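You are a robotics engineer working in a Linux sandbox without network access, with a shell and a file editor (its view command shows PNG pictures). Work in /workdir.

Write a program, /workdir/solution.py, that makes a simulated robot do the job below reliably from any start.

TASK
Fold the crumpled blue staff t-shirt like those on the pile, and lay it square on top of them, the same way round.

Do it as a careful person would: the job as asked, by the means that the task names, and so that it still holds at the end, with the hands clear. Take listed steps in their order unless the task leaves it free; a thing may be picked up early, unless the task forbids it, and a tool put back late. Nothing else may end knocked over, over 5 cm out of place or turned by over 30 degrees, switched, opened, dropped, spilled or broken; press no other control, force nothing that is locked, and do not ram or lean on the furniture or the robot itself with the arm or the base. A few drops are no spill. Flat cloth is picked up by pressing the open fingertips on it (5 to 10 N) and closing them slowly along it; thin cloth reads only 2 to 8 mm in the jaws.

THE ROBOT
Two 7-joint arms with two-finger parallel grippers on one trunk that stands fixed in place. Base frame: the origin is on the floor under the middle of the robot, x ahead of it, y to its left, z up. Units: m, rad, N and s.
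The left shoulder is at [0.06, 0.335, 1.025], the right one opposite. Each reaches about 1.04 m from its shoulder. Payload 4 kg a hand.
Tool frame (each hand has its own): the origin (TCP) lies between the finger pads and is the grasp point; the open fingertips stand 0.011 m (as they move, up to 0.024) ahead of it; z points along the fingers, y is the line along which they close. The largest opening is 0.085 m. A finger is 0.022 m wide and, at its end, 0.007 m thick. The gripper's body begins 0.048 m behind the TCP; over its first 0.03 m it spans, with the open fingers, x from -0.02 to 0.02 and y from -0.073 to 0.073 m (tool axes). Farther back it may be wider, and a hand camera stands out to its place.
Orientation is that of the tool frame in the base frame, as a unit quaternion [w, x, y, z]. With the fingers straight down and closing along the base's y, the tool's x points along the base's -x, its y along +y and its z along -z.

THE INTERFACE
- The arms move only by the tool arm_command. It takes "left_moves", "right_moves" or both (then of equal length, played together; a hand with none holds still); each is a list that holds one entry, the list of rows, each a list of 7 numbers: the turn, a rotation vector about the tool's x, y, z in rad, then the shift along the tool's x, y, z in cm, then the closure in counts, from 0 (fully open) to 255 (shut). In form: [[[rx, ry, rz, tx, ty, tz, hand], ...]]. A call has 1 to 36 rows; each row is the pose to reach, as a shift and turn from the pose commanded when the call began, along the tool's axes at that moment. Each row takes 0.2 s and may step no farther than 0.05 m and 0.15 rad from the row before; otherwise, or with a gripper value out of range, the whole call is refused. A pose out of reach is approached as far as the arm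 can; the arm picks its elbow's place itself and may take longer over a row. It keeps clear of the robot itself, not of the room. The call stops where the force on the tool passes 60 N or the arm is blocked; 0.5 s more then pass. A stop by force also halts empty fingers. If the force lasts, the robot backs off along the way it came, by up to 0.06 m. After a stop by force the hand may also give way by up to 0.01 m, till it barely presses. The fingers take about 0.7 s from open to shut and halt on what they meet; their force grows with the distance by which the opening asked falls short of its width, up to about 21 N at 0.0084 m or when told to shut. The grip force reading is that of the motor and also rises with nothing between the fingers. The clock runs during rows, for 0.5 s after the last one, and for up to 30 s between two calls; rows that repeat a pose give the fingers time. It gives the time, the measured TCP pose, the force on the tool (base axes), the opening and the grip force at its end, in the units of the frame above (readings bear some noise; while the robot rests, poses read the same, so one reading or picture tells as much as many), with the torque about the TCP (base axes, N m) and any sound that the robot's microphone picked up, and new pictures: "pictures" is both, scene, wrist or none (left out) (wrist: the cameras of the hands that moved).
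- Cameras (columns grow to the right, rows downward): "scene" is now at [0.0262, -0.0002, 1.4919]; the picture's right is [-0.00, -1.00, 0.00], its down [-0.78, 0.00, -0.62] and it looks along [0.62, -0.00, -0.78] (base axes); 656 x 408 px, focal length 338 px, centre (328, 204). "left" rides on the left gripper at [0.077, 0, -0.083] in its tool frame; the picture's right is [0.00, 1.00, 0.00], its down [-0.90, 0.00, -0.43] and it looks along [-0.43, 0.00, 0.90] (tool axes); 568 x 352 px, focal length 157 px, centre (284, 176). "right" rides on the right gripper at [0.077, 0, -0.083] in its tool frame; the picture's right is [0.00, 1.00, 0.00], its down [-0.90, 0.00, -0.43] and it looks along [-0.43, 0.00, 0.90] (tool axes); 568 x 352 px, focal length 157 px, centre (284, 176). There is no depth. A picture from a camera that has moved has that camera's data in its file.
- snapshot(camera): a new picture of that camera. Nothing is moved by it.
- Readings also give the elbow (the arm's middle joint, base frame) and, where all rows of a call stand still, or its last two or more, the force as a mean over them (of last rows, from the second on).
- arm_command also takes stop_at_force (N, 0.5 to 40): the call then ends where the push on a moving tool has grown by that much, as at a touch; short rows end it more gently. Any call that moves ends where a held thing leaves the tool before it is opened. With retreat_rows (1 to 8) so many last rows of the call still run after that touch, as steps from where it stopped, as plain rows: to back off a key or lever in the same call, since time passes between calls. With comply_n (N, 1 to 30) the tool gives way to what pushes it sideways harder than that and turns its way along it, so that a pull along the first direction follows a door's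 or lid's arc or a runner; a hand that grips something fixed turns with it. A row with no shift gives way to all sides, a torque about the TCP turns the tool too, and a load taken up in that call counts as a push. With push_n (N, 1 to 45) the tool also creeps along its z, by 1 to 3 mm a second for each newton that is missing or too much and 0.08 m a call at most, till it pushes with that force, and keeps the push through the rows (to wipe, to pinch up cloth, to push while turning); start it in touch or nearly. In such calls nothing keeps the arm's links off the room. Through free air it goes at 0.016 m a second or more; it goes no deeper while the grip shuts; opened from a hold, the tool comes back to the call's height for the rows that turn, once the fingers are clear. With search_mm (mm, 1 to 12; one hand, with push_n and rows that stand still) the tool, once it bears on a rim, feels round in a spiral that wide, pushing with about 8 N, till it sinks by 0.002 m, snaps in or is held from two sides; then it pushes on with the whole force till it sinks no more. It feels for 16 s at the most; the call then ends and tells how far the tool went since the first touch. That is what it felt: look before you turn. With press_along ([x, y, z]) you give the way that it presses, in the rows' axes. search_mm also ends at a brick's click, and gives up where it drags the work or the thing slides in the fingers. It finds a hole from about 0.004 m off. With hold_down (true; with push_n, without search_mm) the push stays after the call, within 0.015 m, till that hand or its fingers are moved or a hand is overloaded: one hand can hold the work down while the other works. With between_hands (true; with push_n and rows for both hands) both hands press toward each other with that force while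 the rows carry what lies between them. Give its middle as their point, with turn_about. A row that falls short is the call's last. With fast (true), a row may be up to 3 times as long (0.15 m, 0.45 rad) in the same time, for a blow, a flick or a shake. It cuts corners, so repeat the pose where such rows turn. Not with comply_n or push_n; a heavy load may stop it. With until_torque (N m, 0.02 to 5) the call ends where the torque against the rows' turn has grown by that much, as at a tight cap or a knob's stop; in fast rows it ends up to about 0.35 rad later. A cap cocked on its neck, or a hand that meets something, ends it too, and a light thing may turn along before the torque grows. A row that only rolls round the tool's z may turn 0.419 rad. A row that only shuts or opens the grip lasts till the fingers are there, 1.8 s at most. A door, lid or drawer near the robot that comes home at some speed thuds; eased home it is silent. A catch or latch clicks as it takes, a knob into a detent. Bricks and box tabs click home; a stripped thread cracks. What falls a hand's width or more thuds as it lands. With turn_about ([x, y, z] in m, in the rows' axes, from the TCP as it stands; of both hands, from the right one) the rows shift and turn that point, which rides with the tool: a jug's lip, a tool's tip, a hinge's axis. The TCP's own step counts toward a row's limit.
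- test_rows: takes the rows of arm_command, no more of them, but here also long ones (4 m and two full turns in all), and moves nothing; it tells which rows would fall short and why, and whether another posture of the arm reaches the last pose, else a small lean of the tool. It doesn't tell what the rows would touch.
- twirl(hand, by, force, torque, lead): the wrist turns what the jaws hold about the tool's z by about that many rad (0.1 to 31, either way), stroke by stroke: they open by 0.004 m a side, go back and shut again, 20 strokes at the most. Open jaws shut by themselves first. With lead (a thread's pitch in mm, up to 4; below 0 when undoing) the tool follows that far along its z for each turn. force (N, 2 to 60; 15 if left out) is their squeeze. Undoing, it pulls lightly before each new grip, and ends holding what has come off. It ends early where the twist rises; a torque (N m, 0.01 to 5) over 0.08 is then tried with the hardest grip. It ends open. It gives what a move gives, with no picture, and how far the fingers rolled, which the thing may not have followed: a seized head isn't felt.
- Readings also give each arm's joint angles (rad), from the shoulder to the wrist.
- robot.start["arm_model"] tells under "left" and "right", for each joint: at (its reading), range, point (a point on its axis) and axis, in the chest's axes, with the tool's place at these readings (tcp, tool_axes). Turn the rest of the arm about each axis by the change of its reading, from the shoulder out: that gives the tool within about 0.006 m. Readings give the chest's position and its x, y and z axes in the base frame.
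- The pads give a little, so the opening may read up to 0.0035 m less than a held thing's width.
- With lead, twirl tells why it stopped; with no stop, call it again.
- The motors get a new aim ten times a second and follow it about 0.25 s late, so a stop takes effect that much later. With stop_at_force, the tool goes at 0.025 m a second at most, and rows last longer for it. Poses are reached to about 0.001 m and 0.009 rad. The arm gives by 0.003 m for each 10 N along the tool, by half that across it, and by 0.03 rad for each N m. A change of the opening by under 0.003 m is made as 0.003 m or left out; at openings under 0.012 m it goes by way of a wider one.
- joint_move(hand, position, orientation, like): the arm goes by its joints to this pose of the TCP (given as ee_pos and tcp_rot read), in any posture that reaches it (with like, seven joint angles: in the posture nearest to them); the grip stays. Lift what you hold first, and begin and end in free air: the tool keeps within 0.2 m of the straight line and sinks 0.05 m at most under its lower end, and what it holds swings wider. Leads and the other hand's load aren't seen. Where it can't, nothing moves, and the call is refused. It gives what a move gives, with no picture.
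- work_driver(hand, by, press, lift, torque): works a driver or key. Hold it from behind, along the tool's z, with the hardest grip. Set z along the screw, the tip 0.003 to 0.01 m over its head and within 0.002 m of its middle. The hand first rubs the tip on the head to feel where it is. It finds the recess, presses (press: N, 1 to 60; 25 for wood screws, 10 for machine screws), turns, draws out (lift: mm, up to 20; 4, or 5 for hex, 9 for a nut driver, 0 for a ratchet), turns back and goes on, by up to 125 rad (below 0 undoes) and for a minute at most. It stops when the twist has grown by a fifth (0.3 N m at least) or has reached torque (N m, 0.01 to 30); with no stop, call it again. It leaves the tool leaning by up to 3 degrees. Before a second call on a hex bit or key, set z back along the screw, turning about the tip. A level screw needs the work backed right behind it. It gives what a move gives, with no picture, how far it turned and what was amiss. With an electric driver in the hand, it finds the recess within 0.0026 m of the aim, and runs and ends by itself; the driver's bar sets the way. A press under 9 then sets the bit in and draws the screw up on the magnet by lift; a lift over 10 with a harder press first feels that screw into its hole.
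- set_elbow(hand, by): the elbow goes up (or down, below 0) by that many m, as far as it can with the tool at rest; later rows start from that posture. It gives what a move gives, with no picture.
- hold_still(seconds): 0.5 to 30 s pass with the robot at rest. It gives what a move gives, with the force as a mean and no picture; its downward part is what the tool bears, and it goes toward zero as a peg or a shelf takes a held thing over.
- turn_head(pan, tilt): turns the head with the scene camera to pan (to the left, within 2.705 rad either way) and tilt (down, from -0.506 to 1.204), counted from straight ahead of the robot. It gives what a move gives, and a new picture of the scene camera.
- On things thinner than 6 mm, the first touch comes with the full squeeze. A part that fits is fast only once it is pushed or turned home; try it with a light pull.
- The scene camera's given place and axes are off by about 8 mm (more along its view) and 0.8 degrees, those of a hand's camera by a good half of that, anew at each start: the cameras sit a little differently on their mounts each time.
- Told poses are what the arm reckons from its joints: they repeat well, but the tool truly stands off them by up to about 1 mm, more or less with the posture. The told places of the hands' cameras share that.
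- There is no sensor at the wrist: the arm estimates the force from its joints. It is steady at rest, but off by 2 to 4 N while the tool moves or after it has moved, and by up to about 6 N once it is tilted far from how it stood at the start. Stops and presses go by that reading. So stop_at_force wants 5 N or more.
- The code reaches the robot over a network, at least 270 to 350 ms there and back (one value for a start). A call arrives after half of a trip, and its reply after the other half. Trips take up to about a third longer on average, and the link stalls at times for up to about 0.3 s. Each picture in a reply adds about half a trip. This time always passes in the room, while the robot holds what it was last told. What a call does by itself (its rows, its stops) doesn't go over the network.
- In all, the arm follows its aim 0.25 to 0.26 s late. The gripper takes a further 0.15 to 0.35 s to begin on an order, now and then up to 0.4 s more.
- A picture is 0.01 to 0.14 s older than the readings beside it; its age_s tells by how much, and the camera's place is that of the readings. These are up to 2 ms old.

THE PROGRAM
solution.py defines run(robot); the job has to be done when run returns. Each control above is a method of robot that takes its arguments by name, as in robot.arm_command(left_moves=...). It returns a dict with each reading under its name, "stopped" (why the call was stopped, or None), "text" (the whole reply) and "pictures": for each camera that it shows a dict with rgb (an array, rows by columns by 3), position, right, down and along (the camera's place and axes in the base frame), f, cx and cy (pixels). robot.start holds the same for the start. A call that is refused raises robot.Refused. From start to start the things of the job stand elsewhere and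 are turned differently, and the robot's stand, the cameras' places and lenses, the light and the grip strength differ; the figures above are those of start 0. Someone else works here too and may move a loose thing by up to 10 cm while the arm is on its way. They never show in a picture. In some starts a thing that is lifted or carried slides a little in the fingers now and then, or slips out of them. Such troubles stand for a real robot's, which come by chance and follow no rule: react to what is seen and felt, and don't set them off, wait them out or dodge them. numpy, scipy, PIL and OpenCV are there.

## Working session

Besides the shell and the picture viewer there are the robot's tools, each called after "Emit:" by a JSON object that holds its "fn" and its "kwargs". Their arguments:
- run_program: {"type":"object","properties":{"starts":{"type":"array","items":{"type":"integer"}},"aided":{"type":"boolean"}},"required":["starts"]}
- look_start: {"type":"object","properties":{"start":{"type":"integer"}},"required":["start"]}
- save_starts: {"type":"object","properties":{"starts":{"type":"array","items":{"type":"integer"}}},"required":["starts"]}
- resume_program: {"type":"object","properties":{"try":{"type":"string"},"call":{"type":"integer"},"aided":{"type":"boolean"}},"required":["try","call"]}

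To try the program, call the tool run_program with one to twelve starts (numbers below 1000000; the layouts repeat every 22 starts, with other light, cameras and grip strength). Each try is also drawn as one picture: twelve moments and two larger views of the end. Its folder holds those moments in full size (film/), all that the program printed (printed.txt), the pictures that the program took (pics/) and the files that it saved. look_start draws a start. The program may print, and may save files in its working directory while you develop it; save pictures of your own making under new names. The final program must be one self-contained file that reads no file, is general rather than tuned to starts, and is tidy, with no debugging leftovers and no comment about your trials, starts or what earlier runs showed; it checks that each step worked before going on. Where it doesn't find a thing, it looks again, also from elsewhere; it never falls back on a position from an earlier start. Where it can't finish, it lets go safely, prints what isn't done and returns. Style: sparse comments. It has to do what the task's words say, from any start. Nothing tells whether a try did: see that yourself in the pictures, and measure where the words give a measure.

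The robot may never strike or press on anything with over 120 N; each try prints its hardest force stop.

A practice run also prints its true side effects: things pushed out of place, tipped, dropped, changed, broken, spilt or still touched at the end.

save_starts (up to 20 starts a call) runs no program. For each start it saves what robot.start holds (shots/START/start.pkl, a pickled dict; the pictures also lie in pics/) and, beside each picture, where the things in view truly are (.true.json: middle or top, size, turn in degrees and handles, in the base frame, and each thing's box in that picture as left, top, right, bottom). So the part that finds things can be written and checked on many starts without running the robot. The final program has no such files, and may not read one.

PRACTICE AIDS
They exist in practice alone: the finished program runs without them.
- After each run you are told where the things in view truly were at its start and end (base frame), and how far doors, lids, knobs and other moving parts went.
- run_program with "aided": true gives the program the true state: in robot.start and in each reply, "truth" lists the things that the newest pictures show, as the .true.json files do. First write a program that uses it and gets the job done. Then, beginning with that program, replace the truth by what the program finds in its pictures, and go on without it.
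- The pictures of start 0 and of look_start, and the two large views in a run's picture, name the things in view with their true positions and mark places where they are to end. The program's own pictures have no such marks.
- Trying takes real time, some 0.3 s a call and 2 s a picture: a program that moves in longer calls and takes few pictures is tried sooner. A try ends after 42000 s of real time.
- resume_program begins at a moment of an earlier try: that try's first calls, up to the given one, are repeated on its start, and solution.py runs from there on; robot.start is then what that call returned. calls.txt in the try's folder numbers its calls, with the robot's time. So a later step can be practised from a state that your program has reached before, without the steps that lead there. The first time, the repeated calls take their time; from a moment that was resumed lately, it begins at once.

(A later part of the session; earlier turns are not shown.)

```bash
cd /workdir; sed -n 300,350p src/p4_job.py; cat src/p1_view.py src/p2_shapes.py
```

```text
        self.check_pile()
        mask = self.shirt()
        pose = fit_shirt(mask)
        flat = self.lying_flat(pose, mask)
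        if flat and self.cross_spots(flat):
            return None if self.sweep_flap(flat, mask) else flat
        side = self.side_spots(pose, mask) if area(mask) > 0.2 else None
        spots, yaws = side or self.corner_spots(mask)
        if not self.try_grab(spots, yaws, self.table, FIRM if side else LIGHT) or len(spots) == 1:
            return self.recover()
        y, z, half = np.mean(self.free_span()), self.table, self.line()[1]
        run, height, slant = FIRST_RUN, 0.68, 0
        if side:
            left, right = pose.local([spots[h] for h in HANDS])
            y += 0.03 * np.sign(right[0] - left[0])
            run, height = 0.225 + abs(left[1] + right[1]) / 2, 0.41 + abs(left[1] + right[1]) / 2
            slant = (abs(right[1]) - abs(left[1])) / abs(right[0] - left[0])
        goal = Pose((self.near_edge + run, y), PI / 2 + slant)
        self.lift(goal, run + 0.09, z + height)
        self.stretch(0.05 if side else max(0.385 - half, 0.02))
        ends = {h: goal.at([SIDE[h] * self.line()[1], 0]) for h in HANDS}
        beyond = max(0, *(p[0] - farthest(h, p[1], z + 0.04) for h, p in ends.items()))
        goal, run = goal.shifted([0, beyond]), run - beyond
        self.tried, self.swept = [tuple(ends.values())], False
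        self.lay(goal, [(run + 0.07, z + 0.38), (0.25, z + 0.17), (0.03, z + 0.06), (0, z + (0.025 if side else 0.04))])

    def sweep_flap(self, pose, mask):
        """Brushes the far edge open if it lies turned over, as it would be caught in the cross fold."""
        far = -np.sign(pose.angle)
        width = 0.001 * sample(mask, pose.at([(CROSS_FOLD - LENGTH, far * d) for d in np.arange(0, 0.26, 0.001)])).sum()
        if self.swept or width > HALF_BODY - 0.022:
            return False
        self.swept, z = True, self.table + 0.012
        downs = dict(zip(HANDS, (-0.32, -0.57)[::int(-far)]))
        self.move({h: [dict(xy=pose.at([d, far * (2 * width - HALF_BODY - 0.03)]), z=z + 0.06, yaw=SIDE[h] * PI, grip=0, lean=(0.6, 0)),
                       dict(z=z, pace=0.02), dict(xy=pose.at([d, far * (HALF_BODY + 0.015)]), pace=0.015)] for h, d in downs.items()})
        self.look({h: [dict(by=(0.01, 0, 0.03)), dict(by=(-0.05, 0, 0.07))] for h in HANDS})
        return True

    def lying_flat(self, pose, mask):
        """The pose as collar and print have it, if the shirt's body lies flat, print up and across the table."""
        edge, model = Edge(mask), rim(SHIRT)
        x, y = model[0].T
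        collar, hem = part(model, (x > -0.1) & (abs(y) < 0.17)), part(model, (x < 0.005 - LENGTH) & (abs(y) < 0.18))
        pose = Pose(edge.snap(collar, pose).origin, pose.angle)
        body = filled(pose.at(box((LENGTH - 0.13, 0.37)) - [0.03 + LENGTH / 2, 0]))
        letters = self.white & filled(pose.at(box((0.13, 0.22)) - [PRINT_DROP, 0]))
        fits = edge.matches(collar, pose, 0.016).mean() > 0.75 and edge.matches(hem, pose, 0.028).mean() > 0.85
        if area(letters) < 0.003 or not fits or mask[body].mean() < 0.985 or abs(np.cos(pose.angle)) > 0.35:
            return None
        return pose.shifted([0.6 * (pose.local(MAP[letters])[:, 0].mean() + PRINT_DROP), 0])


# ---------------------------------------------------------------- pictures

CELL = 0.0025
ORIGIN = np.array([0.2, -1.0])
MAP = ORIGIN + CELL * np.moveaxis(np.mgrid[:480, :760], 0, -1)
WORKPLACE = (abs(MAP[..., 0] - 0.78) < 0.42) & (abs(MAP[..., 1] + 0.08) < 0.75)


def cells(xy):
    """Places on the table as (column, row) of the top views."""
    return ((np.asarray(xy, float) - ORIGIN) / CELL)[..., ::-1]


def places(uv):
    return ORIGIN + CELL * np.asarray(uv, float)[..., ::-1]


def sample(image, xy):
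    uv = cells(xy)
    return ndi.map_coordinates(image.astype(np.float32), [uv[..., 1], uv[..., 0]], order=1)


def disk(radius):
    n = 2 * int(round(radius / CELL)) + 1
    return cv2.getStructuringElement(cv2.MORPH_ELLIPSE, (n, n))


def grown(mask, radius):
    return (cv2.dilate if radius > 0 else cv2.erode)(mask.astype(np.uint8), disk(abs(radius))) > 0


def filled(polygon):
    mask = np.zeros(MAP.shape[:2], np.uint8)
    cv2.fillPoly(mask, [np.round(16 * cells(polygon)).astype(np.int32)], 1, shift=4)
    return mask > 0


def largest(mask):
    labels, n = ndi.label(mask)
    return labels == 1 + np.argmax(np.bincount(labels.ravel(), minlength=2)[1:])


def area(mask):
    return mask.sum() * CELL ** 2


def nearest_in(mask, xy):
    return MAP[mask][np.argmin(np.linalg.norm(MAP[mask] - xy, axis=1))]


def outline(mask):
    contours, _ = cv2.findContours(mask.astype(np.uint8), cv2.RETR_EXTERNAL, cv2.CHAIN_APPROX_NONE)
    return ndi.gaussian_filter1d(places(max(contours, key=len)[:, 0]), 1.0, axis=0, mode="wrap")


class View:
    """A picture with its camera, whose mount may be corrected by a turn and a shift in its own axes."""

    def __init__(self, name, picture, mount=np.zeros(6)):
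        self.name, self.picture = name, picture
        axes = np.array([picture[k] for k in ("right", "down", "along")], float).T
        self.position = picture["position"] + axes @ mount[3:]
        self.axes = axes @ rotvec(mount[:3])
        self.centre = np.array([picture["cx"], picture["cy"]]) - 0.5

    def pixels(self, points):
        d = (points - self.position) @ self.axes
        return self.centre + self.picture["f"] * d[..., :2] / np.maximum(d[..., 2:], 1e-3)

    def rays(self, pixels):
        return np.c_[(pixels - self.centre) / self.picture["f"], np.ones(len(pixels))] @ self.axes.T

    def top(self, z):
        """The picture as seen from above, true for things at height z."""
        uv = self.pixels(np.dstack([MAP, np.full(MAP.shape[:2], z)])).astype(np.float32)
        return cv2.remap(self.picture["rgb"].astype(np.float32), uv[..., 0], uv[..., 1], cv2.INTER_LINEAR)


def blueness(top):
    smooth = cv2.GaussianBlur(top, (0, 0), 0.8)
    return (smooth[..., 2] - smooth[..., 0]) / (smooth[..., 2] + smooth[..., 0] + 20)


def bluest(blue):
    """The parts of a top view that are surely cloth."""
    return grown(grown(blue > max(np.percentile(blue[WORKPLACE], 97) - 0.08, 0.08), -0.015), 0.015) & WORKPLACE


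def segment(top):
    """Masks of the blue cloth (with its print), of the print and of the bare table."""
    blue, light = blueness(top), top.mean(2)
    sure = bluest(blue)
    ring = grown(sure, 0.05) & ~grown(sure, 0.015) & (light > 30)
    if not ring.any():
        return ring, ring, ring
    ring &= light >= np.median(light[ring])
    grey = np.median(blue[ring])
    share = (blue - grey) / (np.median(blue[sure]) - grey)
    cloth = grown(grown(share > 0.42, -0.003), 0.003)
    whole = ndi.binary_fill_holes(cloth)
    white = grown(whole, -0.006) & (share < 0.6) & (light > 1.4 * np.median(light[sure]))
    return whole, white, (abs(share) < 0.25) & (light > 0.55 * np.median(light[ring])) & ~whole


def common_height(a, b):
    """The height at which the cloth in two views coincides best."""
    def overlap(z):
        tops = a.top(z), b.top(z)
        one, other = (bluest(blueness(t)) for t in tops)
        return (one & other).sum() / (((one | other) & (tops[0][..., 2] > 0) & (tops[1][..., 2] > 0)).sum() + 1)
    return max(np.arange(0.6, 0.93, 0.015), key=overlap)


def tracks(views, z):
    """Spots on the cloth that several views show: rows of spot, view, pixel column and pixel row."""
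    tops = [v.top(z) for v in views]
    greys = [np.log(t[..., 0] + 30) for t in tops]
    half, slack, found, spots = 11, 16, [], []
    for top, grey in zip(tops, greys):
        near = grown(segment(top)[0], 0.005) & grown(top[..., 2] > 0, -0.04)
        corners = cv2.goodFeaturesToTrack(cv2.GaussianBlur(grey, (0, 0), 1.2), 30, 0.03, 9, mask=near.astype(np.uint8), blockSize=7)
        for u, v in [] if corners is None else corners[:, 0].astype(int):
            if min(u, v, grey.shape[1] - 1 - u, grey.shape[0] - 1 - v) < half + slack:
                continue
            patch, seen, r = grey[v - half:v + half + 1, u - half:u + half + 1], [], half + slack
            for k, other in enumerate(greys):
                score = cv2.matchTemplate(other[v - r:v + r + 1, u - r:u + r + 1], patch, cv2.TM_CCOEFF_NORMED)
                j, i = np.unravel_index(np.argmax(score), score.shape)
                if score[j, i] > 0.8 and 0 < min(i, j) and max(i, j) < 2 * slack:
                    fine = [0.5 * (s[0] - s[2]) / (s[0] - 2 * s[1] + s[2] - 1e-9) for s in (score[j, i - 1:i + 2], score[j - 1:j + 2, i])]
                    seen.append([len(spots), k, *views[k].pixels(np.r_[places(np.add([u + i - slack, v + j - slack], fine)), z])])
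            if len(seen) >= 3:
                found += seen
                spots.append((u, v))
    return np.array(found).reshape(-1, 4)


def adjust(views, z):
    """The tracked spots in space, and the mount corrections that make the views agree."""
    found, names = tracks(views, z), sorted({v.name for v in views})
    if len(found) < 30:
        return None
    spot, which = found[:, :2].astype(int).T
    spread = np.array([[0.008] * 3 + [0.008] * 3 if n == "scene" else [0.0045] * 3 + [0.004] * 3 for n in names])
    weight = np.ones(len(found))

    def misses(x):
        mounts = dict(zip(names, x.reshape(-1, 6) * spread))
        start, way = np.zeros((2, len(found), 3))
        for k, v in enumerate(views):
            v = View(v.name, v.picture, mounts[v.name])
            start[which == k], way[which == k] = v.position, v.rays(found[which == k, 2:])
        across = np.eye(3) - way[:, :, None] * way[:, None] / (way ** 2).sum(1)[:, None, None]
        A, b = np.zeros((spot.max() + 1, 3, 3)), np.zeros((spot.max() + 1, 3, 1))
        np.add.at(A, spot, weight[:, None, None] * across)
        np.add.at(b, spot, weight[:, None, None] * across @ start[..., None])
        points = np.linalg.solve(A, b)[..., 0]
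        return (across @ (points[spot] - start)[..., None])[..., 0] / 0.002, points, mounts

    x = np.zeros(spread.size)
    for scale in (4, 2, 1, 0.6, 0.4, 0.4):
        x = least_squares(lambda x: np.r_[(misses(x)[0] * np.sqrt(weight)[:, None]).ravel(), x], x).x
        weight = 1 / (1 + (misses(x)[0] ** 2).sum(1) / scale ** 2)
    return misses(x)[1:]


# ---------------------------------------------------------------- shapes

# The shirt's frame: origin between the collar's peaks, x toward the collar, y to the left of that.
LENGTH, HALF_BODY, HALF_SPAN = 0.68, 0.237, 0.365
HALF_SHIRT = np.array([(-LENGTH, 0), (-LENGTH, -0.234), (-0.27, -0.243), (-0.28, -0.3), (-0.16, -HALF_SPAN),
                       (-0.06, -0.205), (0, -0.078), (-0.018, -0.04), (-0.02, 0)])
SHIRT = np.vstack([HALF_SHIRT, HALF_SHIRT[-2:0:-1] * [1, -1]])
PRINT_DROP = 0.224
FOLDED = np.array([0.36, 0.28])
PILE_PRINT_DROP = 0.048
PRINT_SKEW = 0.015


class Pose:
    """A frame on the table."""

    def __init__(self, origin, angle):
        self.origin, self.angle = np.asarray(origin, float), wrapped(angle)
        self.axes = np.array([heading(angle), heading(angle + PI / 2)])

    def at(self, local):
        return self.origin + np.asarray(local, float) @ self.axes

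    def local(self, xy):
        return (np.asarray(xy, float) - self.origin) @ self.axes.T

    def shifted(self, local):
        return Pose(self.at(local), self.angle)


def box(size):
    return np.array([(-1, -1), (1, -1), (1, 1), (-1, 1)]) * np.asarray(size) / 2


def rim(polygon, step=0.005):
    """Evenly spaced points round a polygon, counterclockwise, and their outward normals."""
    polygon = np.asarray(polygon, float)
    if cv2.contourArea(polygon.astype(np.float32), oriented=True) < 0:
        polygon = polygon[::-1]
    closed = np.vstack([polygon, polygon[:1]])
    way = np.r_[0, np.cumsum(np.linalg.norm(np.diff(closed, axis=0), axis=1))]
    points = np.c_[tuple(np.interp(np.arange(0, way[-1] - step / 2, step), way, c) for c in closed.T)]
    along = np.roll(points, -2, 0) - np.roll(points, 2, 0)
    return points, along[:, ::-1] * [1, -1] / (np.linalg.norm(along, axis=1, keepdims=True) + 1e-9)


class Edge:
    """The outline of a mask, to which model outlines are fitted."""

    def __init__(self, mask):
        self.points, self.normals = rim(outline(mask), CELL)
        self.tree = cKDTree(np.c_[self.points, 0.015 * self.normals])

    def nearest(self, model, pose):
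        return self.tree.query(np.c_[pose.at(model[0]), 0.015 * model[1] @ pose.axes])

    def matches(self, model, pose, within=0.012):
        return self.nearest(model, pose)[0] < within

    def snap(self, model, pose, scales=(0.06, 0.04, 0.03, 0.02, 0.015, 0.01, 0.01, 0.007, 0.007)):
        for scale in scales:
            miss, k = self.nearest(model, pose)
            points, n = pose.at(model[0]), self.normals[k]
            middle = points.mean(0)
            arm = points - middle
            J = np.c_[n, arm[:, 0] * n[:, 1] - arm[:, 1] * n[:, 0]]
            weighted = J.T / (1 + (miss / scale) ** 2) ** 2
            step = np.linalg.solve(weighted @ J + np.diag([0.3, 0.3, 0.01]), weighted @ ((self.points[k] - points) * n).sum(1))
            pose = Pose(Pose(middle + step[:2], step[2]).at(pose.origin - middle), pose.angle + step[2])
        return pose


def part(model, chosen):
    return model[0][chosen], model[1][chosen]


def prints(top, white):
    """The whole prints in a top view, as poses with x toward the collar."""
    labels, n = ndi.label(grown(white, 0.012))
    found = []
    for k in range(1, n + 1):
        patch, red = labels == k, top[..., 0]
        if area(patch) < 0.008:
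            continue
        ground = np.median(red[patch & ~grown(white, 0.005)])
        weight = np.clip(red[patch] - ground - 0.15 * (np.percentile(red[patch], 95) - ground), 0, None)
        middle = np.average(MAP[patch], 0, weight)
        spread, axes = np.linalg.eigh(np.cov(MAP[patch].T, aweights=weight))
        up = axes[:, 0] * -np.sign(weight @ ((MAP[patch] - middle) @ axes[:, 0]) ** 3)
        if 0.041 < spread[1] ** 0.5 < 0.062 and 0.012 < spread[0] ** 0.5 < 0.028:
            found.append(Pose(middle, bearing(up) - PRINT_SKEW))
    return found


def fit_shirt(mask):
    """The pose at which most of the spread shirt's outline lies on the mask's."""
    edge, model, middle = Edge(mask), rim(SHIRT, 0.012), MAP[mask].mean(0)
    tries = [Pose(middle, a).shifted([0.31 + dx, dy]) for a in np.arange(0, 2 * PI, PI / 8)
             for dx, dy in ((0, 0), (0.05, 0), (-0.05, 0), (0, 0.06), (0, -0.06))]
    return max((edge.snap(model, p) for p in tries), key=lambda p: np.exp(-(edge.nearest(model, p)[0] / 0.012) ** 2).sum())


def corners(top, mask):
    """Spots just inside the corners of the cloth, each with a merit that is high for sharp and smooth ones."""
    points = rim(outline(mask), CELL)[0]
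    ahead, behind = np.roll(points, -12, 0) - points, np.roll(points, 12, 0) - points
    opening = np.angle((behind @ [1, 1j]) / (ahead @ [1, 1j])) % (2 * PI)
    shade = np.log(top[..., 2] + 10)
    creases = abs(ndi.gaussian_filter(shade, 1.2) - ndi.gaussian_filter(shade, 3))
    inner, found = grown(mask, -0.012), []
    for k in np.flatnonzero((opening == ndi.minimum_filter1d(opening, 25, mode="wrap")) & (opening < 2.4)):
        inward = unit(ahead[k] + behind[k])
        spot = points[k] + inward * min(0.019 / np.sin(opening[k] / 2), 0.04)
        near = inner & (np.linalg.norm(MAP - spot, axis=2) < 0.035)
        if near.sum() > 20:
            found.append((spot, -max(opening[k] - 1.7, 0) - min(20 * creases[near].mean(), 1.0)))
    return found
```

```bash
cd /workdir; cat dev/fin.py dev/tops.py dev/lg.py; nproc
```

```text
"""fin.py run [run...]: overhead looks (after cross, S, A, B) and the side close-up, one row a run"""
import sys,glob,os
from vis import *
rows=[]
for r in sys.argv[1:]:
  for run in sorted(glob.glob(f'/workdir/runs/{r}*')):
    fs=[f for f in sorted(glob.glob(run+'/pics/*_left.png')+glob.glob(run+'/pics/*_right.png')) if int(os.path.basename(f)[:3])>5]
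    ims=[]
    pick=fs[:4]+fs[-1:] if len(fs)>4 else fs
    if os.environ.get('LAST'): pick=[f for f in fs if f.endswith('left.png')][-3:-1]+[f for f in fs if f.endswith('right.png')][-3:-1]+fs[-1:]
    for k,f in enumerate(pick):
        p=load(f); c=np.array(p['position']); n=os.path.basename(f)[:-4]
        if c[2]<1.05: t=cv2.resize(p['rgb'][60:270,140:430],(470,340),interpolation=cv2.INTER_CUBIC)
        else:
            z=0.80 if n.endswith('right') else 0.75
            t=top(p,z=z,x=(0.44,0.98),y=(c[1]-0.27,c[1]+0.27),res=0.54/340)[:340,:340]
        t=np.ascontiguousarray(t); cv2.putText(t,f'{os.path.basename(run)} {n}',(40,t.shape[0]-6),0,0.45,(255,0,255),1); ims.append(t)
    rows.append(np.hstack([np.pad(i,((0,340-i.shape[0]),(0,0),(0,0))) for i in ims]))
w=max(r.shape[1] for r in rows)
Image.fromarray(np.vstack([np.pad(r,((0,0),(0,w-r.shape[1]),(0,0))) for r in rows])).save('/workdir/pics/t.png')
import sys,glob,os
from vis import *
# tops.py cols res run:pic,pic ... ; a pic with ! is shown raw
cols=int(sys.argv[1]); res=float(sys.argv[2]); ims=[]
for a in sys.argv[3:]:
    r,ps=a.split(':'); run=glob.glob(f'/workdir/runs/{r}*')[0]
    for p in ps.split(','):
        raw=p.endswith('!'); p=p.rstrip('!')
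        f=f'{run}/pics/{p}.png' if '_' in p else f'{run}/pics/{int(p):03d}_scene.png'
        box=eval(os.environ.get('BOX','(0.38,1.2,-0.45,0.66)'))
        t=top(load(f),z=float(os.environ.get('Z',0.742)),x=box[:2],y=box[2:],res=res)
        if raw: t=cv2.resize(load(f)['rgb'],t.shape[1::-1],interpolation=cv2.INTER_CUBIC)
        cv2.putText(t,f'{r} {p}',(40,t.shape[0]-6),0,0.45,(255,0,255),1); ims.append(t)
while len(ims)%cols: ims.append(ims[0]*0)
Image.fromarray(np.vstack([np.hstack(ims[i:i+cols]) for i in range(0,len(ims),cols)])).save('/workdir/pics/t.png')
import sys,glob,re
for f in sorted(glob.glob(f'/workdir/runs/{sys.argv[1]}*/printed.txt')):
    print('#',f)
    for l in open(f):
        l=re.sub(r'np\.float64\(([-\d.e]+)\)',lambda m:f'{float(m.group(1)):.3f}',l.rstrip()).replace('array','').replace('  ',' ')
        l=re.sub(r' corners=\S+','',l); l=re.sub(r' real=\d+','',l); l=l.replace('stopped in row','stop').replace('the force on the tool changed by as much as','F')
        if 'differs False' in l or l.startswith(' File') or '~~' in l: continue
        if len(sys.argv)>2 and not re.search(sys.argv[2],l): continue
        print(l[:200])
2
```

```bash
cd /workdir; sed -n 268,301p src/p4_job.py; python3 dev/lg.py 025_start8 | tail -60; ls runs/025_start8/pics | grep png | tr '\n' ' '
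```

```text
    def __init__(self, robot):
        super().__init__(robot)
        self.home, self.under, self.tried, self.swept = None, None, [], False

    def insist(self, step):
        """Runs a step, and again after a new look if something was moved meanwhile."""
        for _ in range(4):
            try:
                return step()
            except Moved:
                self.look()
        raise Mishap("things keep moving")

    def try_grab(self, spots, yaws, z, pinch):
        """Whether a grab worked; spots where it did not are not tried again."""
        try:
            self.grab(spots, yaws, z, pinch)
        except Mishap:
            self.tried += [(spot,) for h, spot in spots.items() if not self.holds(h)]
            return False
        return True

    def spread(self):
        """Lifts and lays the shirt till it lies flat, print up, across the table; gives its pose."""
        self.tried = []
        for _ in range(9):
            pose = self.insist(self.spread_once)
            if pose:
                return pose
        raise Mishap("the shirt would not lie flat")

    def spread_once(self):
        self.check_pile()
        mask = self.shirt()
[look] t=151.4 | l [0.48 0.62 1.051] e=1/4 F=[ 0. -1. -1.] g=41.7 | r [ 0.421 -0.68  1.048] e=2/5 F=[ 1. -2. 0.] g=85.2
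   top_z=0.781 own_corners=[[0.616,0.27,0.743],[0.884,0.23,0.741],[0.962,0.178,0.741],[0.476,0.229,0.642]] lies_open=0.48 neck=[0.737,0.346,0.751]
 == find_pile None (([ 0.697, -0.182]), 5.700)
[mark] t=155.1 | l [0.65 0.155 1.03 ] e=1/4 F=[ 0. 0. -1.] g=84.8
[mark] t=156.7 | l [0.628 0.11 1.031] e=1/5 F=[ 1. 2. -1.] g=84.8
 == mark (([0.678, 0.11 ]), 88.300)
 == measure_fold (([0.678, 0.11 ]), 88.300) 0.13
[grab] t=162.0 | r [0.542 0.015 0.843] e=3/6 F=[ 1. -1. 0.] g=58.5 | l [0.553 0.262 0.841] e=1/2 F=[2. 1. 0.] g=60.0
[grab] t=165.3 | r [0.545 0.018 0.749] e=2/6 F=[ 2. -1. 0.] g=58.5 | l [0.553 0.262 0.75 ] e=1/2 F=[1. 0. 0.] g=58.5
[grab] t=172.4 | r [0.547 0.02 0.751] e=0/16 F=[ 1. -1. 10.] g=6.0 | l [0.556 0.262 0.754] e=0/11 F=[ 3. -1. 10.] g=7.1
[lift] t=177.4 | l [ 0.791 -0.14  1.283] e=9/6 F=[-2. 2. -0.] g=6.5 | r [ 0.54 -0.144 1.283] e=9/7 F=[ 4. 0. -2.] g=4.8
[lay] t=181.5 | l [0.794 0.276 0.803] e=2/5 F=[-0. 0. -1.] g=6.5 | r [0.544 0.278 0.802] e=3/6 F=[2. 1. 2.] g=4.4
[lay] t=183.1 | l [0.792 0.331 0.761] e=1/2 F=[ 1. -2. 2.] g=6.5 | r [0.543 0.329 0.76 ] e=2/3 F=[ 1. 0. -1.] g=4.4
[look] t=190.6 | l [0.479 0.62 1.049] e=1/3 F=[ 0. -1. -1.] g=41.1 | r [ 0.422 -0.683 1.048] e=4/13 F=[1. 0. 0.] g=41.7
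   top_z=0.802 own_corners=[[0.816,0.293,0.749],[0.797,0.007,0.742],[0.718,-0.145,0.797],[0.76,0.226,0.741]] lies_open=0.43 neck=[0.838,0.169,0.748]
[mark] t=194.7 | l [0.592 0.221 1.03 ] e=1/6 F=[ 0. -0. 1.] g=85.2
 == mark (([0.635, 0.213]), -1.900)
 == measure_fold (([0.635, 0.213]), -1.900) 0.123
[grab] t=200.1 | l [0.539 0.087 0.839] e=2/7 F=[ 1. 2. -0.] g=58.0 | r [0.788 0.076 0.834] e=7/9 F=[-0. 1. 1.] g=58.5
[grab] t=202.0 | l [0.54 0.085 0.754] e=0/9 F=[0. 0. 1.] g=58.0 | r [0.787 0.077 0.754] e=1/12 F=[1. 1. 3.] g=58.5
[grab] t=208.1 | l [0.542 0.086 0.754] e=0/9 F=[0. 2. 9.] g=5.6 | r [0.789 0.078 0.758] e=0/8 F=[ 1. -0. 10.] g=6.8
[lift] t=211.6 | l [0.516 0.139 1.254] e=6/7 F=[ 2. -1. -2.] g=4.8 | r [0.774 0.163 1.247] e=13/12 F=[ 0. -0. -3.] g=6.5
[lay] t=216.2 | l [ 0.562 -0.283 0.839] e=1/4 F=[ 0. -1. -1.] g=4.8 | r [ 0.816 -0.257 0.842] e=5/10 F=[1. 0. 1.] g=6.5
[lay] t=217.7 | l [ 0.567 -0.338 0.802] e=1/4 F=[-0. 1. 0.] g=4.8 | r [ 0.818 -0.313 0.803] e=1/11 F=[0. 0. 2.] g=6.5
[look] t=225.3 | l [0.479 0.618 1.051] e=3/1 F=[1. 0. 0.] g=42.0 | r [ 0.418 -0.682 1.047] e=4/9 F=[1. 0. 1.] g=41.1
   top_z=0.827 own_corners=[[0.803,-0.012,0.742],[0.81,-0.218,0.782],[0.727,-0.149,0.78],[0.748,0.08,0.746]] lies_open=0.36 neck=[0.888,-0.222,0.782]
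[mark] t=228.9 | r [ 0.597 -0.224 1.076] e=1/5 F=[1. 0. 1.] g=84.8
 == mark (([ 0.667, -0.227]), 1.200)
[grab] t=236.4 | l [ 0.574 -0.084 0.878] e=3/3 F=[ 0. 1. -0.] g=57.1 | r [ 0.821 -0.079 0.883] e=3/6 F=[2. 2. 1.] g=58.8
[grab] t=238.9 | l [ 0.572 -0.085 0.793] e=1/3 F=[1. 0. 0.] g=57.1 | r [ 0.82 -0.08  0.793] e=2/4 F=[ 1. -0. 0.] g=58.8
[grab] t=246.4 | l [ 0.575 -0.09  0.793] e=0/16 F=[ 2. -0. 11.] g=6.5 | r [ 0.821 -0.076 0.793] e=0/25 F=[ 2. 2. 10.] g=4.4
[grab] t=249.2 | r [ 0.81 -0.08  0.806] e=14/19 F=[0. 0. 0.] g=65.3
[grab] t=250.4 | r [ 0.813 -0.077 0.792] e=1/2 F=[1. 0. 0.] g=65.6
[grab] t=258.1 | r [ 0.816 -0.08  0.794] e=0/15 F=[ 2. -4. 11.] g=7.1
[lift] t=261.2 | l [ 0.562 -0.288 1.013] e=12/5 F=[-0. 1. -1.] g=4.4 | r [ 0.81 -0.264 1.014] e=12/4 F=[-0. -0. 2.] g=6.5
[lay] t=263.8 | l [ 0.548 -0.128 0.841] e=1/5 F=[ 1. -2. 0.] g=4.4 | r [ 0.794 -0.103 0.839] e=1/7 F=[1. 0. 0.] g=6.5
[lay] t=265.4 | l [ 0.543 -0.078 0.807] e=2/4 F=[ 2. -2. 0.] g=4.4 | r [ 0.79 -0.054 0.806] e=1/7 F=[ 1. -0. 1.] g=6.5
[look] t=272.0 | l [0.479 0.619 1.052] e=2/1 F=[-1. 1. -0.] g=41.1 | r [ 0.42 -0.68  1.051] e=1/4 F=[ 1. -1. 2.] g=41.7
   top_z=0.828 own_corners=[[0.777,-0.145,0.786],[0.806,-0.213,0.782],[0.73,-0.144,0.78],[0.757,-0.195,0.787]] lies_open=0.3 neck=[0.883,-0.163,0.788]
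[mark] t=276.5 | r [ 0.593 -0.187 1.085] e=1/8 F=[ 1. -0. 1.] g=85.2
 == mark (([ 0.651, -0.191]), 7.700)
 == inspect None ((([0.046, 0.004]), -2.000), (([ 0.697, -0.182]), 5.700))
[slide_pile] t=280.4 | r [0.681 0.006 0.859] e=1/5 F=[1. 0. 1.] g=85.2
[slide_pile] t=282.3 | r [0.681 0.006 0.766] e=1/9 F=[ 1. -1. 2.] g=85.2
[slide_pile] t=283.8 | r [0.681 0.006 0.743] e=4/8 F=[-0. -2. 6.] g=85.2
[slide_pile] t=288.8 | r [ 0.703 -0.406 0.738] e=3/3 F=[-1. 2. 4.] g=85.2
[look] t=293.3 | l [0.479 0.621 1.05 ] e=1/1 F=[ 1. -1. -2.] g=41.1 | r [ 0.422 -0.68  1.049] e=2/5 F=[ 2. -1. 0.] g=85.2
   top_z=0.827 own_corners=[[0.795,-0.515,0.786],[0.822,-0.583,0.782],[0.748,-0.512,0.78],[0.773,-0.564,0.787]] lies_open=0.31 neck=[0.902,-0.536,0.789]
   pile [0.715, -0.551, 0.769] -87.0
   pile [0.72, -0.554, 0.749] -89.0
[mark] t=298.0 | r [ 0.605 -0.555 1.084] e=1/7 F=[ 0. -0. 0.] g=85.2
 == mark (([ 0.669, -0.557]), 5.900)
 == inspect None ((([0.046, 0.004]), -2.000), (([ 0.714, -0.548]), 3.900))
[look] t=300.4 | l [0.479 0.621 1.05 ] e=1/1 F=[ 2. 0. -2.] g=41.1 | r [ 0.42 -0.68 1.05] e=1/2 F=[ 2. -0. 1.] g=85.2
   top_z=0.827 own_corners=[[0.795,-0.515,0.786],[0.822,-0.583,0.782],[0.748,-0.512,0.78],[0.773,-0.564,0.787]] lies_open=0.31 neck=[0.902,-0.536,0.789]
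   pile [0.715, -0.551, 0.769] -87.0
   pile [0.72, -0.554, 0.749] -89.0
[closeups] t=305.1 | r [ 0.42 -0.681 1.049] e=1/5 F=[ 1. -2. 1.] g=85.2 | l [ 0.715 -0.147 0.949] e=2/8 F=[-1. -1. -0.] g=84.8
[closeups] t=307.2 | l [ 0.716 -0.146 0.802] e=3/2 F=[-1. -0. 1.] g=84.8
Done: the shirt lies folded on the pile.
000_left.png 000_right.png 000_scene.png 001_scene.png 002_left.png 002_right.png 003_left.png 003_right.png 005_scene.png 009_scene.png 010_scene.png 014_scene.png 019_scene.png 020_scene.png 024_scene.png 025_scene.png 029_scene.png 030_scene.png 034_scene.png 035_scene.png 038_scene.png 039_scene.png 044_scene.png 045_left.png 046_left.png 047_scene.png 051_scene.png 054_scene.png 055_left.png 056_scene.png 059_scene.png 062_scene.png 063_right.png 064_scene.png 071_scene.png 074_scene.png 075_right.png 076_scene.png 080_scene.png 081_right.png 082_scene.png 084_left.png 
```

```bash
cd /workdir/dev; python3 fin.py 025 023
```

```text
(no output)
```

View /workdir/pics/t.png

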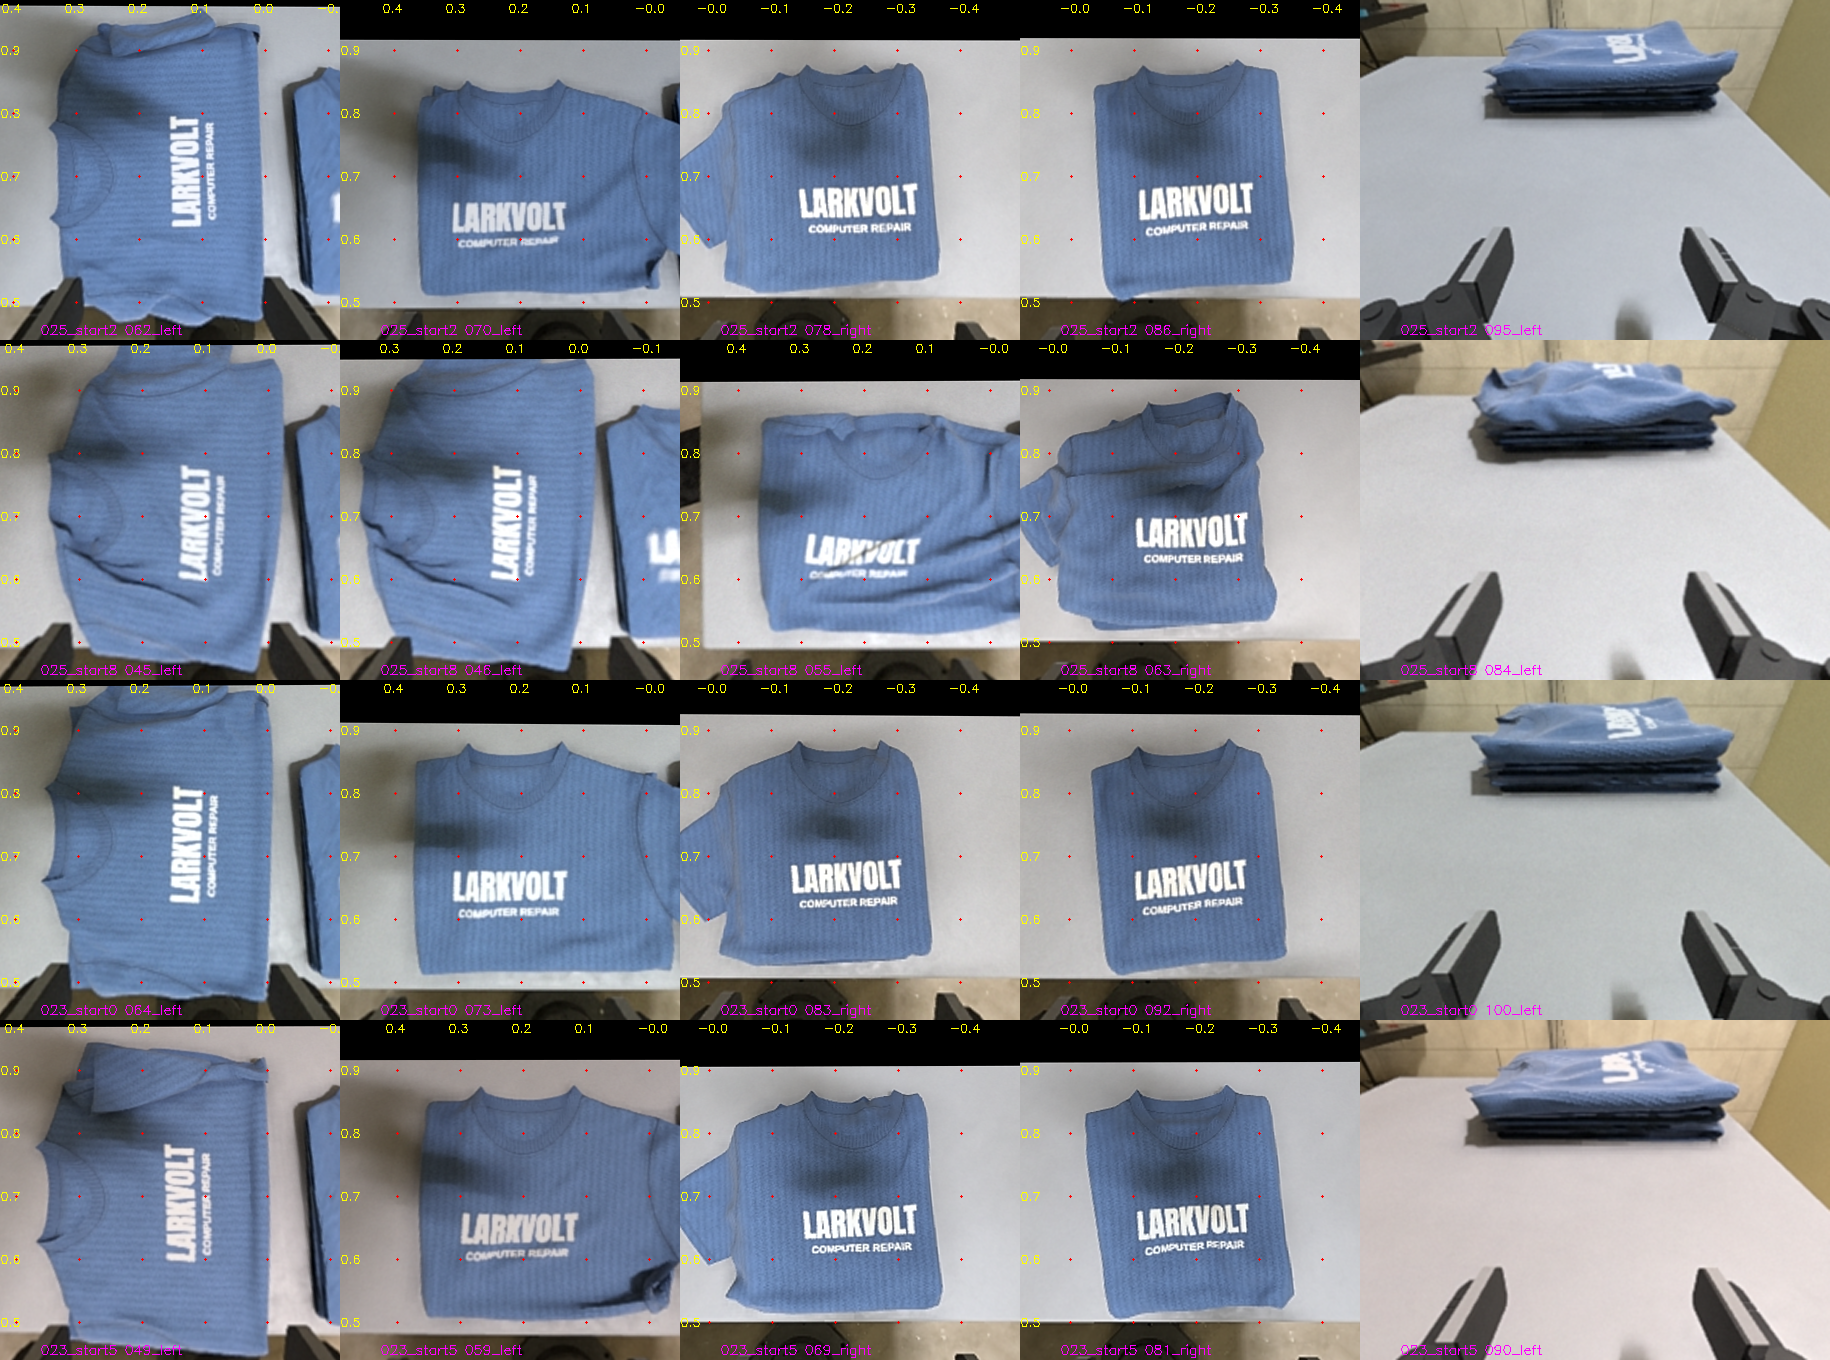

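```bash
cd /workdir; python3 dev/lg.py 025_start8 | sed -n '/spread ((/,/find_pile/p' | head -40;  python3 dev/lg.py 025_start2 | sed -n '/spread ((/,/find_pile/p' | head -30; python3 dev/lg.py 023_start0 | sed -n '/spread ((/,/find_pile/p' | head -30; ls runs/025_start2/pics | grep png | tr '\n' ' '
```

```text
 == spread (([0.747, 0.369]), 90.600)
 == cross_spots ({'left': ([0.941, 0.029]), 'right': ([0.553, 0.025])}, {'left': 3.151, 'right': -3.132})
[grab] t=103.3 | l [0.942 0.031 0.838] e=4/6 F=[ 1. 0. -2.] g=48.5 | r [0.556 0.024 0.835] e=7/7 F=[1. 0. 0.] g=50.8
[grab] t=105.9 | l [0.941 0.03 0.756] e=1/8 F=[ 0. 0. -1.] g=48.5 | r [0.552 0.025 0.75 ] e=1/9 F=[ 1. -1. -0.] g=47.9
[grab] t=113.5 | l [0.948 0.028 0.755] e=0/15 F=[-1. -0. 9.] g=2.7 | r [0.552 0.026 0.751] e=0/8 F=[ 1. -1. 8.] g=5.6
[lift] t=118.6 | l [0.912 0.482 1.121] e=6/25 F=[-0. 1. -0.] g=2.7 | r [0.504 0.486 1.116] e=10/10 F=[ 1. -1. 0.] g=2.4
[stretch] t=121.4 | l [0.928 0.486 1.128] e=2/10 F=[-4. 2. -2.] g=2.7 | r [0.485 0.485 1.125] e=3/6 F=[4. 0. 0.] g=2.4
[lay] t=125.3 | l [0.927 0.084 0.787] e=2/6 F=[-4. 0. 0.] g=2.7 | r [0.481 0.084 0.794] e=7/10 F=[5. 0. 1.] g=2.4
[lay] t=126.6 | l [0.927 0.036 0.764] e=2/7 F=[-4. 1. -0.] g=2.7 | r [0.484 0.034 0.763] e=1/9 F=[ 5. -1. 1.] g=2.4
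[look] t=132.7 | l [0.481 0.619 1.049] e=2/4 F=[ 0. -0. 0.] g=41.7 | r [ 0.415 -0.678 1.055] e=8/10 F=[ 2. -1. 0.] g=42.3
   top_z=0.781 own_corners=[[0.616,0.27,0.743],[0.884,0.23,0.741],[0.962,0.178,0.741],[0.476,0.229,0.642]] lies_open=0.48 neck=[0.737,0.346,0.751]
   pile [0.71, -0.554, 0.769] -89.0
   pile [0.716, -0.562, 0.749] -91.0
 == find_pile None (([ 0.709, -0.553]), 2.000)
 == spread (([0.753, 0.415]), 88.600)
 == cross_spots ({'left': ([0.934, 0.068]), 'right': ([0.546, 0.078])}, {'left': 3.118, 'right': -3.166})
[grab] t=163.7 | l [0.935 0.068 0.84 ] e=1/6 F=[ 2. -2. 0.] g=48.3 | r [0.553 0.073 0.836] e=10/13 F=[1. 1. 1.] g=50.9
[grab] t=167.2 | l [0.934 0.068 0.754] e=1/6 F=[ 2. -2. 1.] g=48.3 | r [0.546 0.078 0.75 ] e=0/5 F=[0. 0. 0.] g=49.6
[grab] t=174.5 | l [0.94 0.069 0.755] e=0/12 F=[-0. 0. 8.] g=6.1 | r [0.546 0.08 0.751] e=0/6 F=[-0. -0. 9.] g=5.1
[lift] t=178.2 | l [0.91 0.484 1.117] e=10/20 F=[-0. -3. -1.] g=5.6 | r [0.504 0.483 1.119] e=8/9 F=[-0. -2. -3.] g=3.2
[stretch] t=181.2 stop 4 (right hand): F was asked; the | l [0.924 0.487 1.128] e=0/4 F=[-2. -3. 0.] g=5.1 | r [0.496 0.483 1.124] e=0/10 F=[ 2. -1. -1.] g=3.2
[lay] t=185.0 | l [0.92 0.085 0.788] e=2/8 F=[-1. -2. 1.] g=5.1 | r [0.494 0.088 0.789] e=4/14 F=[3. 2. 0.] g=3.2
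[lay] t=186.2 | l [0.921 0.036 0.762] e=2/8 F=[-1. 0. 5.] g=5.6 | r [0.495 0.035 0.762] e=0/2 F=[2. 2. 1.] g=3.2
[look] t=192.3 | l [0.479 0.618 1.05 ] e=2/6 F=[ 2. -2. 0.] g=41.6 | r [ 0.419 -0.677 1.053] e=4/6 F=[0. 0. 0.] g=41.9
   top_z=0.781 own_corners=[[0.508,0.302,0.741],[0.907,0.28,0.742],[0.916,0.249,0.769],[0.469,0.2,0.655]] lies_open=0.46 neck=[0.709,0.333,0.747]
   pile [0.71, -0.504, 0.769] -89.0
 == find_pile None (([ 0.706, -0.504]), 1.500)
 == spread (([0.76 , 0.422]), 87.200)
 == cross_spots ({'left': ([0.933, 0.063]), 'right': ([0.545, 0.082])}, {'left': 3.092, 'right': -3.191})
[grab] t=163.4 | l [0.934 0.067 0.838] e=4/6 F=[1. 4. 1.] g=50.4 | r [0.547 0.081 0.836] e=5/8 F=[0. 0. 0.] g=50.8
[grab] t=166.0 | l [0.932 0.064 0.755] e=1/6 F=[2. 3. 3.] g=50.4 | r [0.545 0.082 0.75 ] e=1/6 F=[-1. 1. -1.] g=46.8
[grab] t=173.3 | l [0.937 0.062 0.755] e=0/10 F=[-1. 3. 9.] g=7.6 | r [0.544 0.085 0.75 ] e=0/8 F=[-1. 1. 9.] g=4.0
[lift] t=177.7 | l [0.903 0.484 1.119] e=7/5 F=[-0. 3. 1.] g=3.6 | r [0.503 0.485 1.116] e=10/8 F=[ 2. 1. -2.] g=3.6
[stretch] t=180.5 stop 4 (left hand): F was asked; the c | l [0.919 0.485 1.126] e=0/10 F=[-5. 4. 1.] g=3.6 | r [0.495 0.483 1.126] e=0/6 F=[5. 1. 2.] g=3.6
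[lay] t=184.4 | l [0.917 0.082 0.789] e=4/8 F=[-3. 3. 1.] g=3.6 | r [0.492 0.086 0.792] e=4/8 F=[2. 0. 0.] g=3.6
[lay] t=185.7 | l [0.914 0.035 0.763] e=2/6 F=[-2. 3. 2.] g=3.6 | r [0.494 0.036 0.762] e=1/8 F=[3. 2. 1.] g=3.6
[look] t=192.4 | l [0.48 0.623 1.046] e=5/7 F=[ 0. 1. -0.] g=41.6 | r [ 0.423 -0.679 1.051] e=3/8 F=[-2. 2. -0.] g=41.6
   top_z=0.78 own_corners=[[0.487,0.322,0.742],[0.907,0.296,0.742],[0.969,0.23,0.759],[0.474,0.226,0.649]] lies_open=0.48 neck=[0.735,0.345,0.742]
   pile [0.71, -0.504, 0.769] -89.0
 == find_pile None (([ 0.71 , -0.503]), 1.200)
000_left.png 000_right.png 000_scene.png 001_scene.png 002_left.png 002_right.png 003_left.png 003_right.png 005_scene.png 009_scene.png 010_scene.png 013_scene.png 018_scene.png 019_scene.png 023_scene.png 024_scene.png 028_scene.png 029_scene.png 033_scene.png 034_scene.png 038_scene.png 039_scene.png 043_scene.png 044_scene.png 047_scene.png 048_scene.png 052_scene.png 053_scene.png 056_scene.png 057_scene.png 061_scene.png 062_left.png 063_scene.png 066_scene.png 069_scene.png 070_left.png 071_scene.png 074_scene.png 077_scene.png 078_right.png 079_scene.png 082_scene.png 085_scene.png 086_right.png 087_scene.png 091_scene.png 092_right.png 093_scene.png 095_left.png 
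```

```bash
cd /workdir/dev; BOX="(0.38,1.1,-0.3,0.66)" python3 tops.py 4 0.002 025_start8:'30,35!,38!,39' 025_start2:'48,52!,56!,57'
```

```text
(no output)
```

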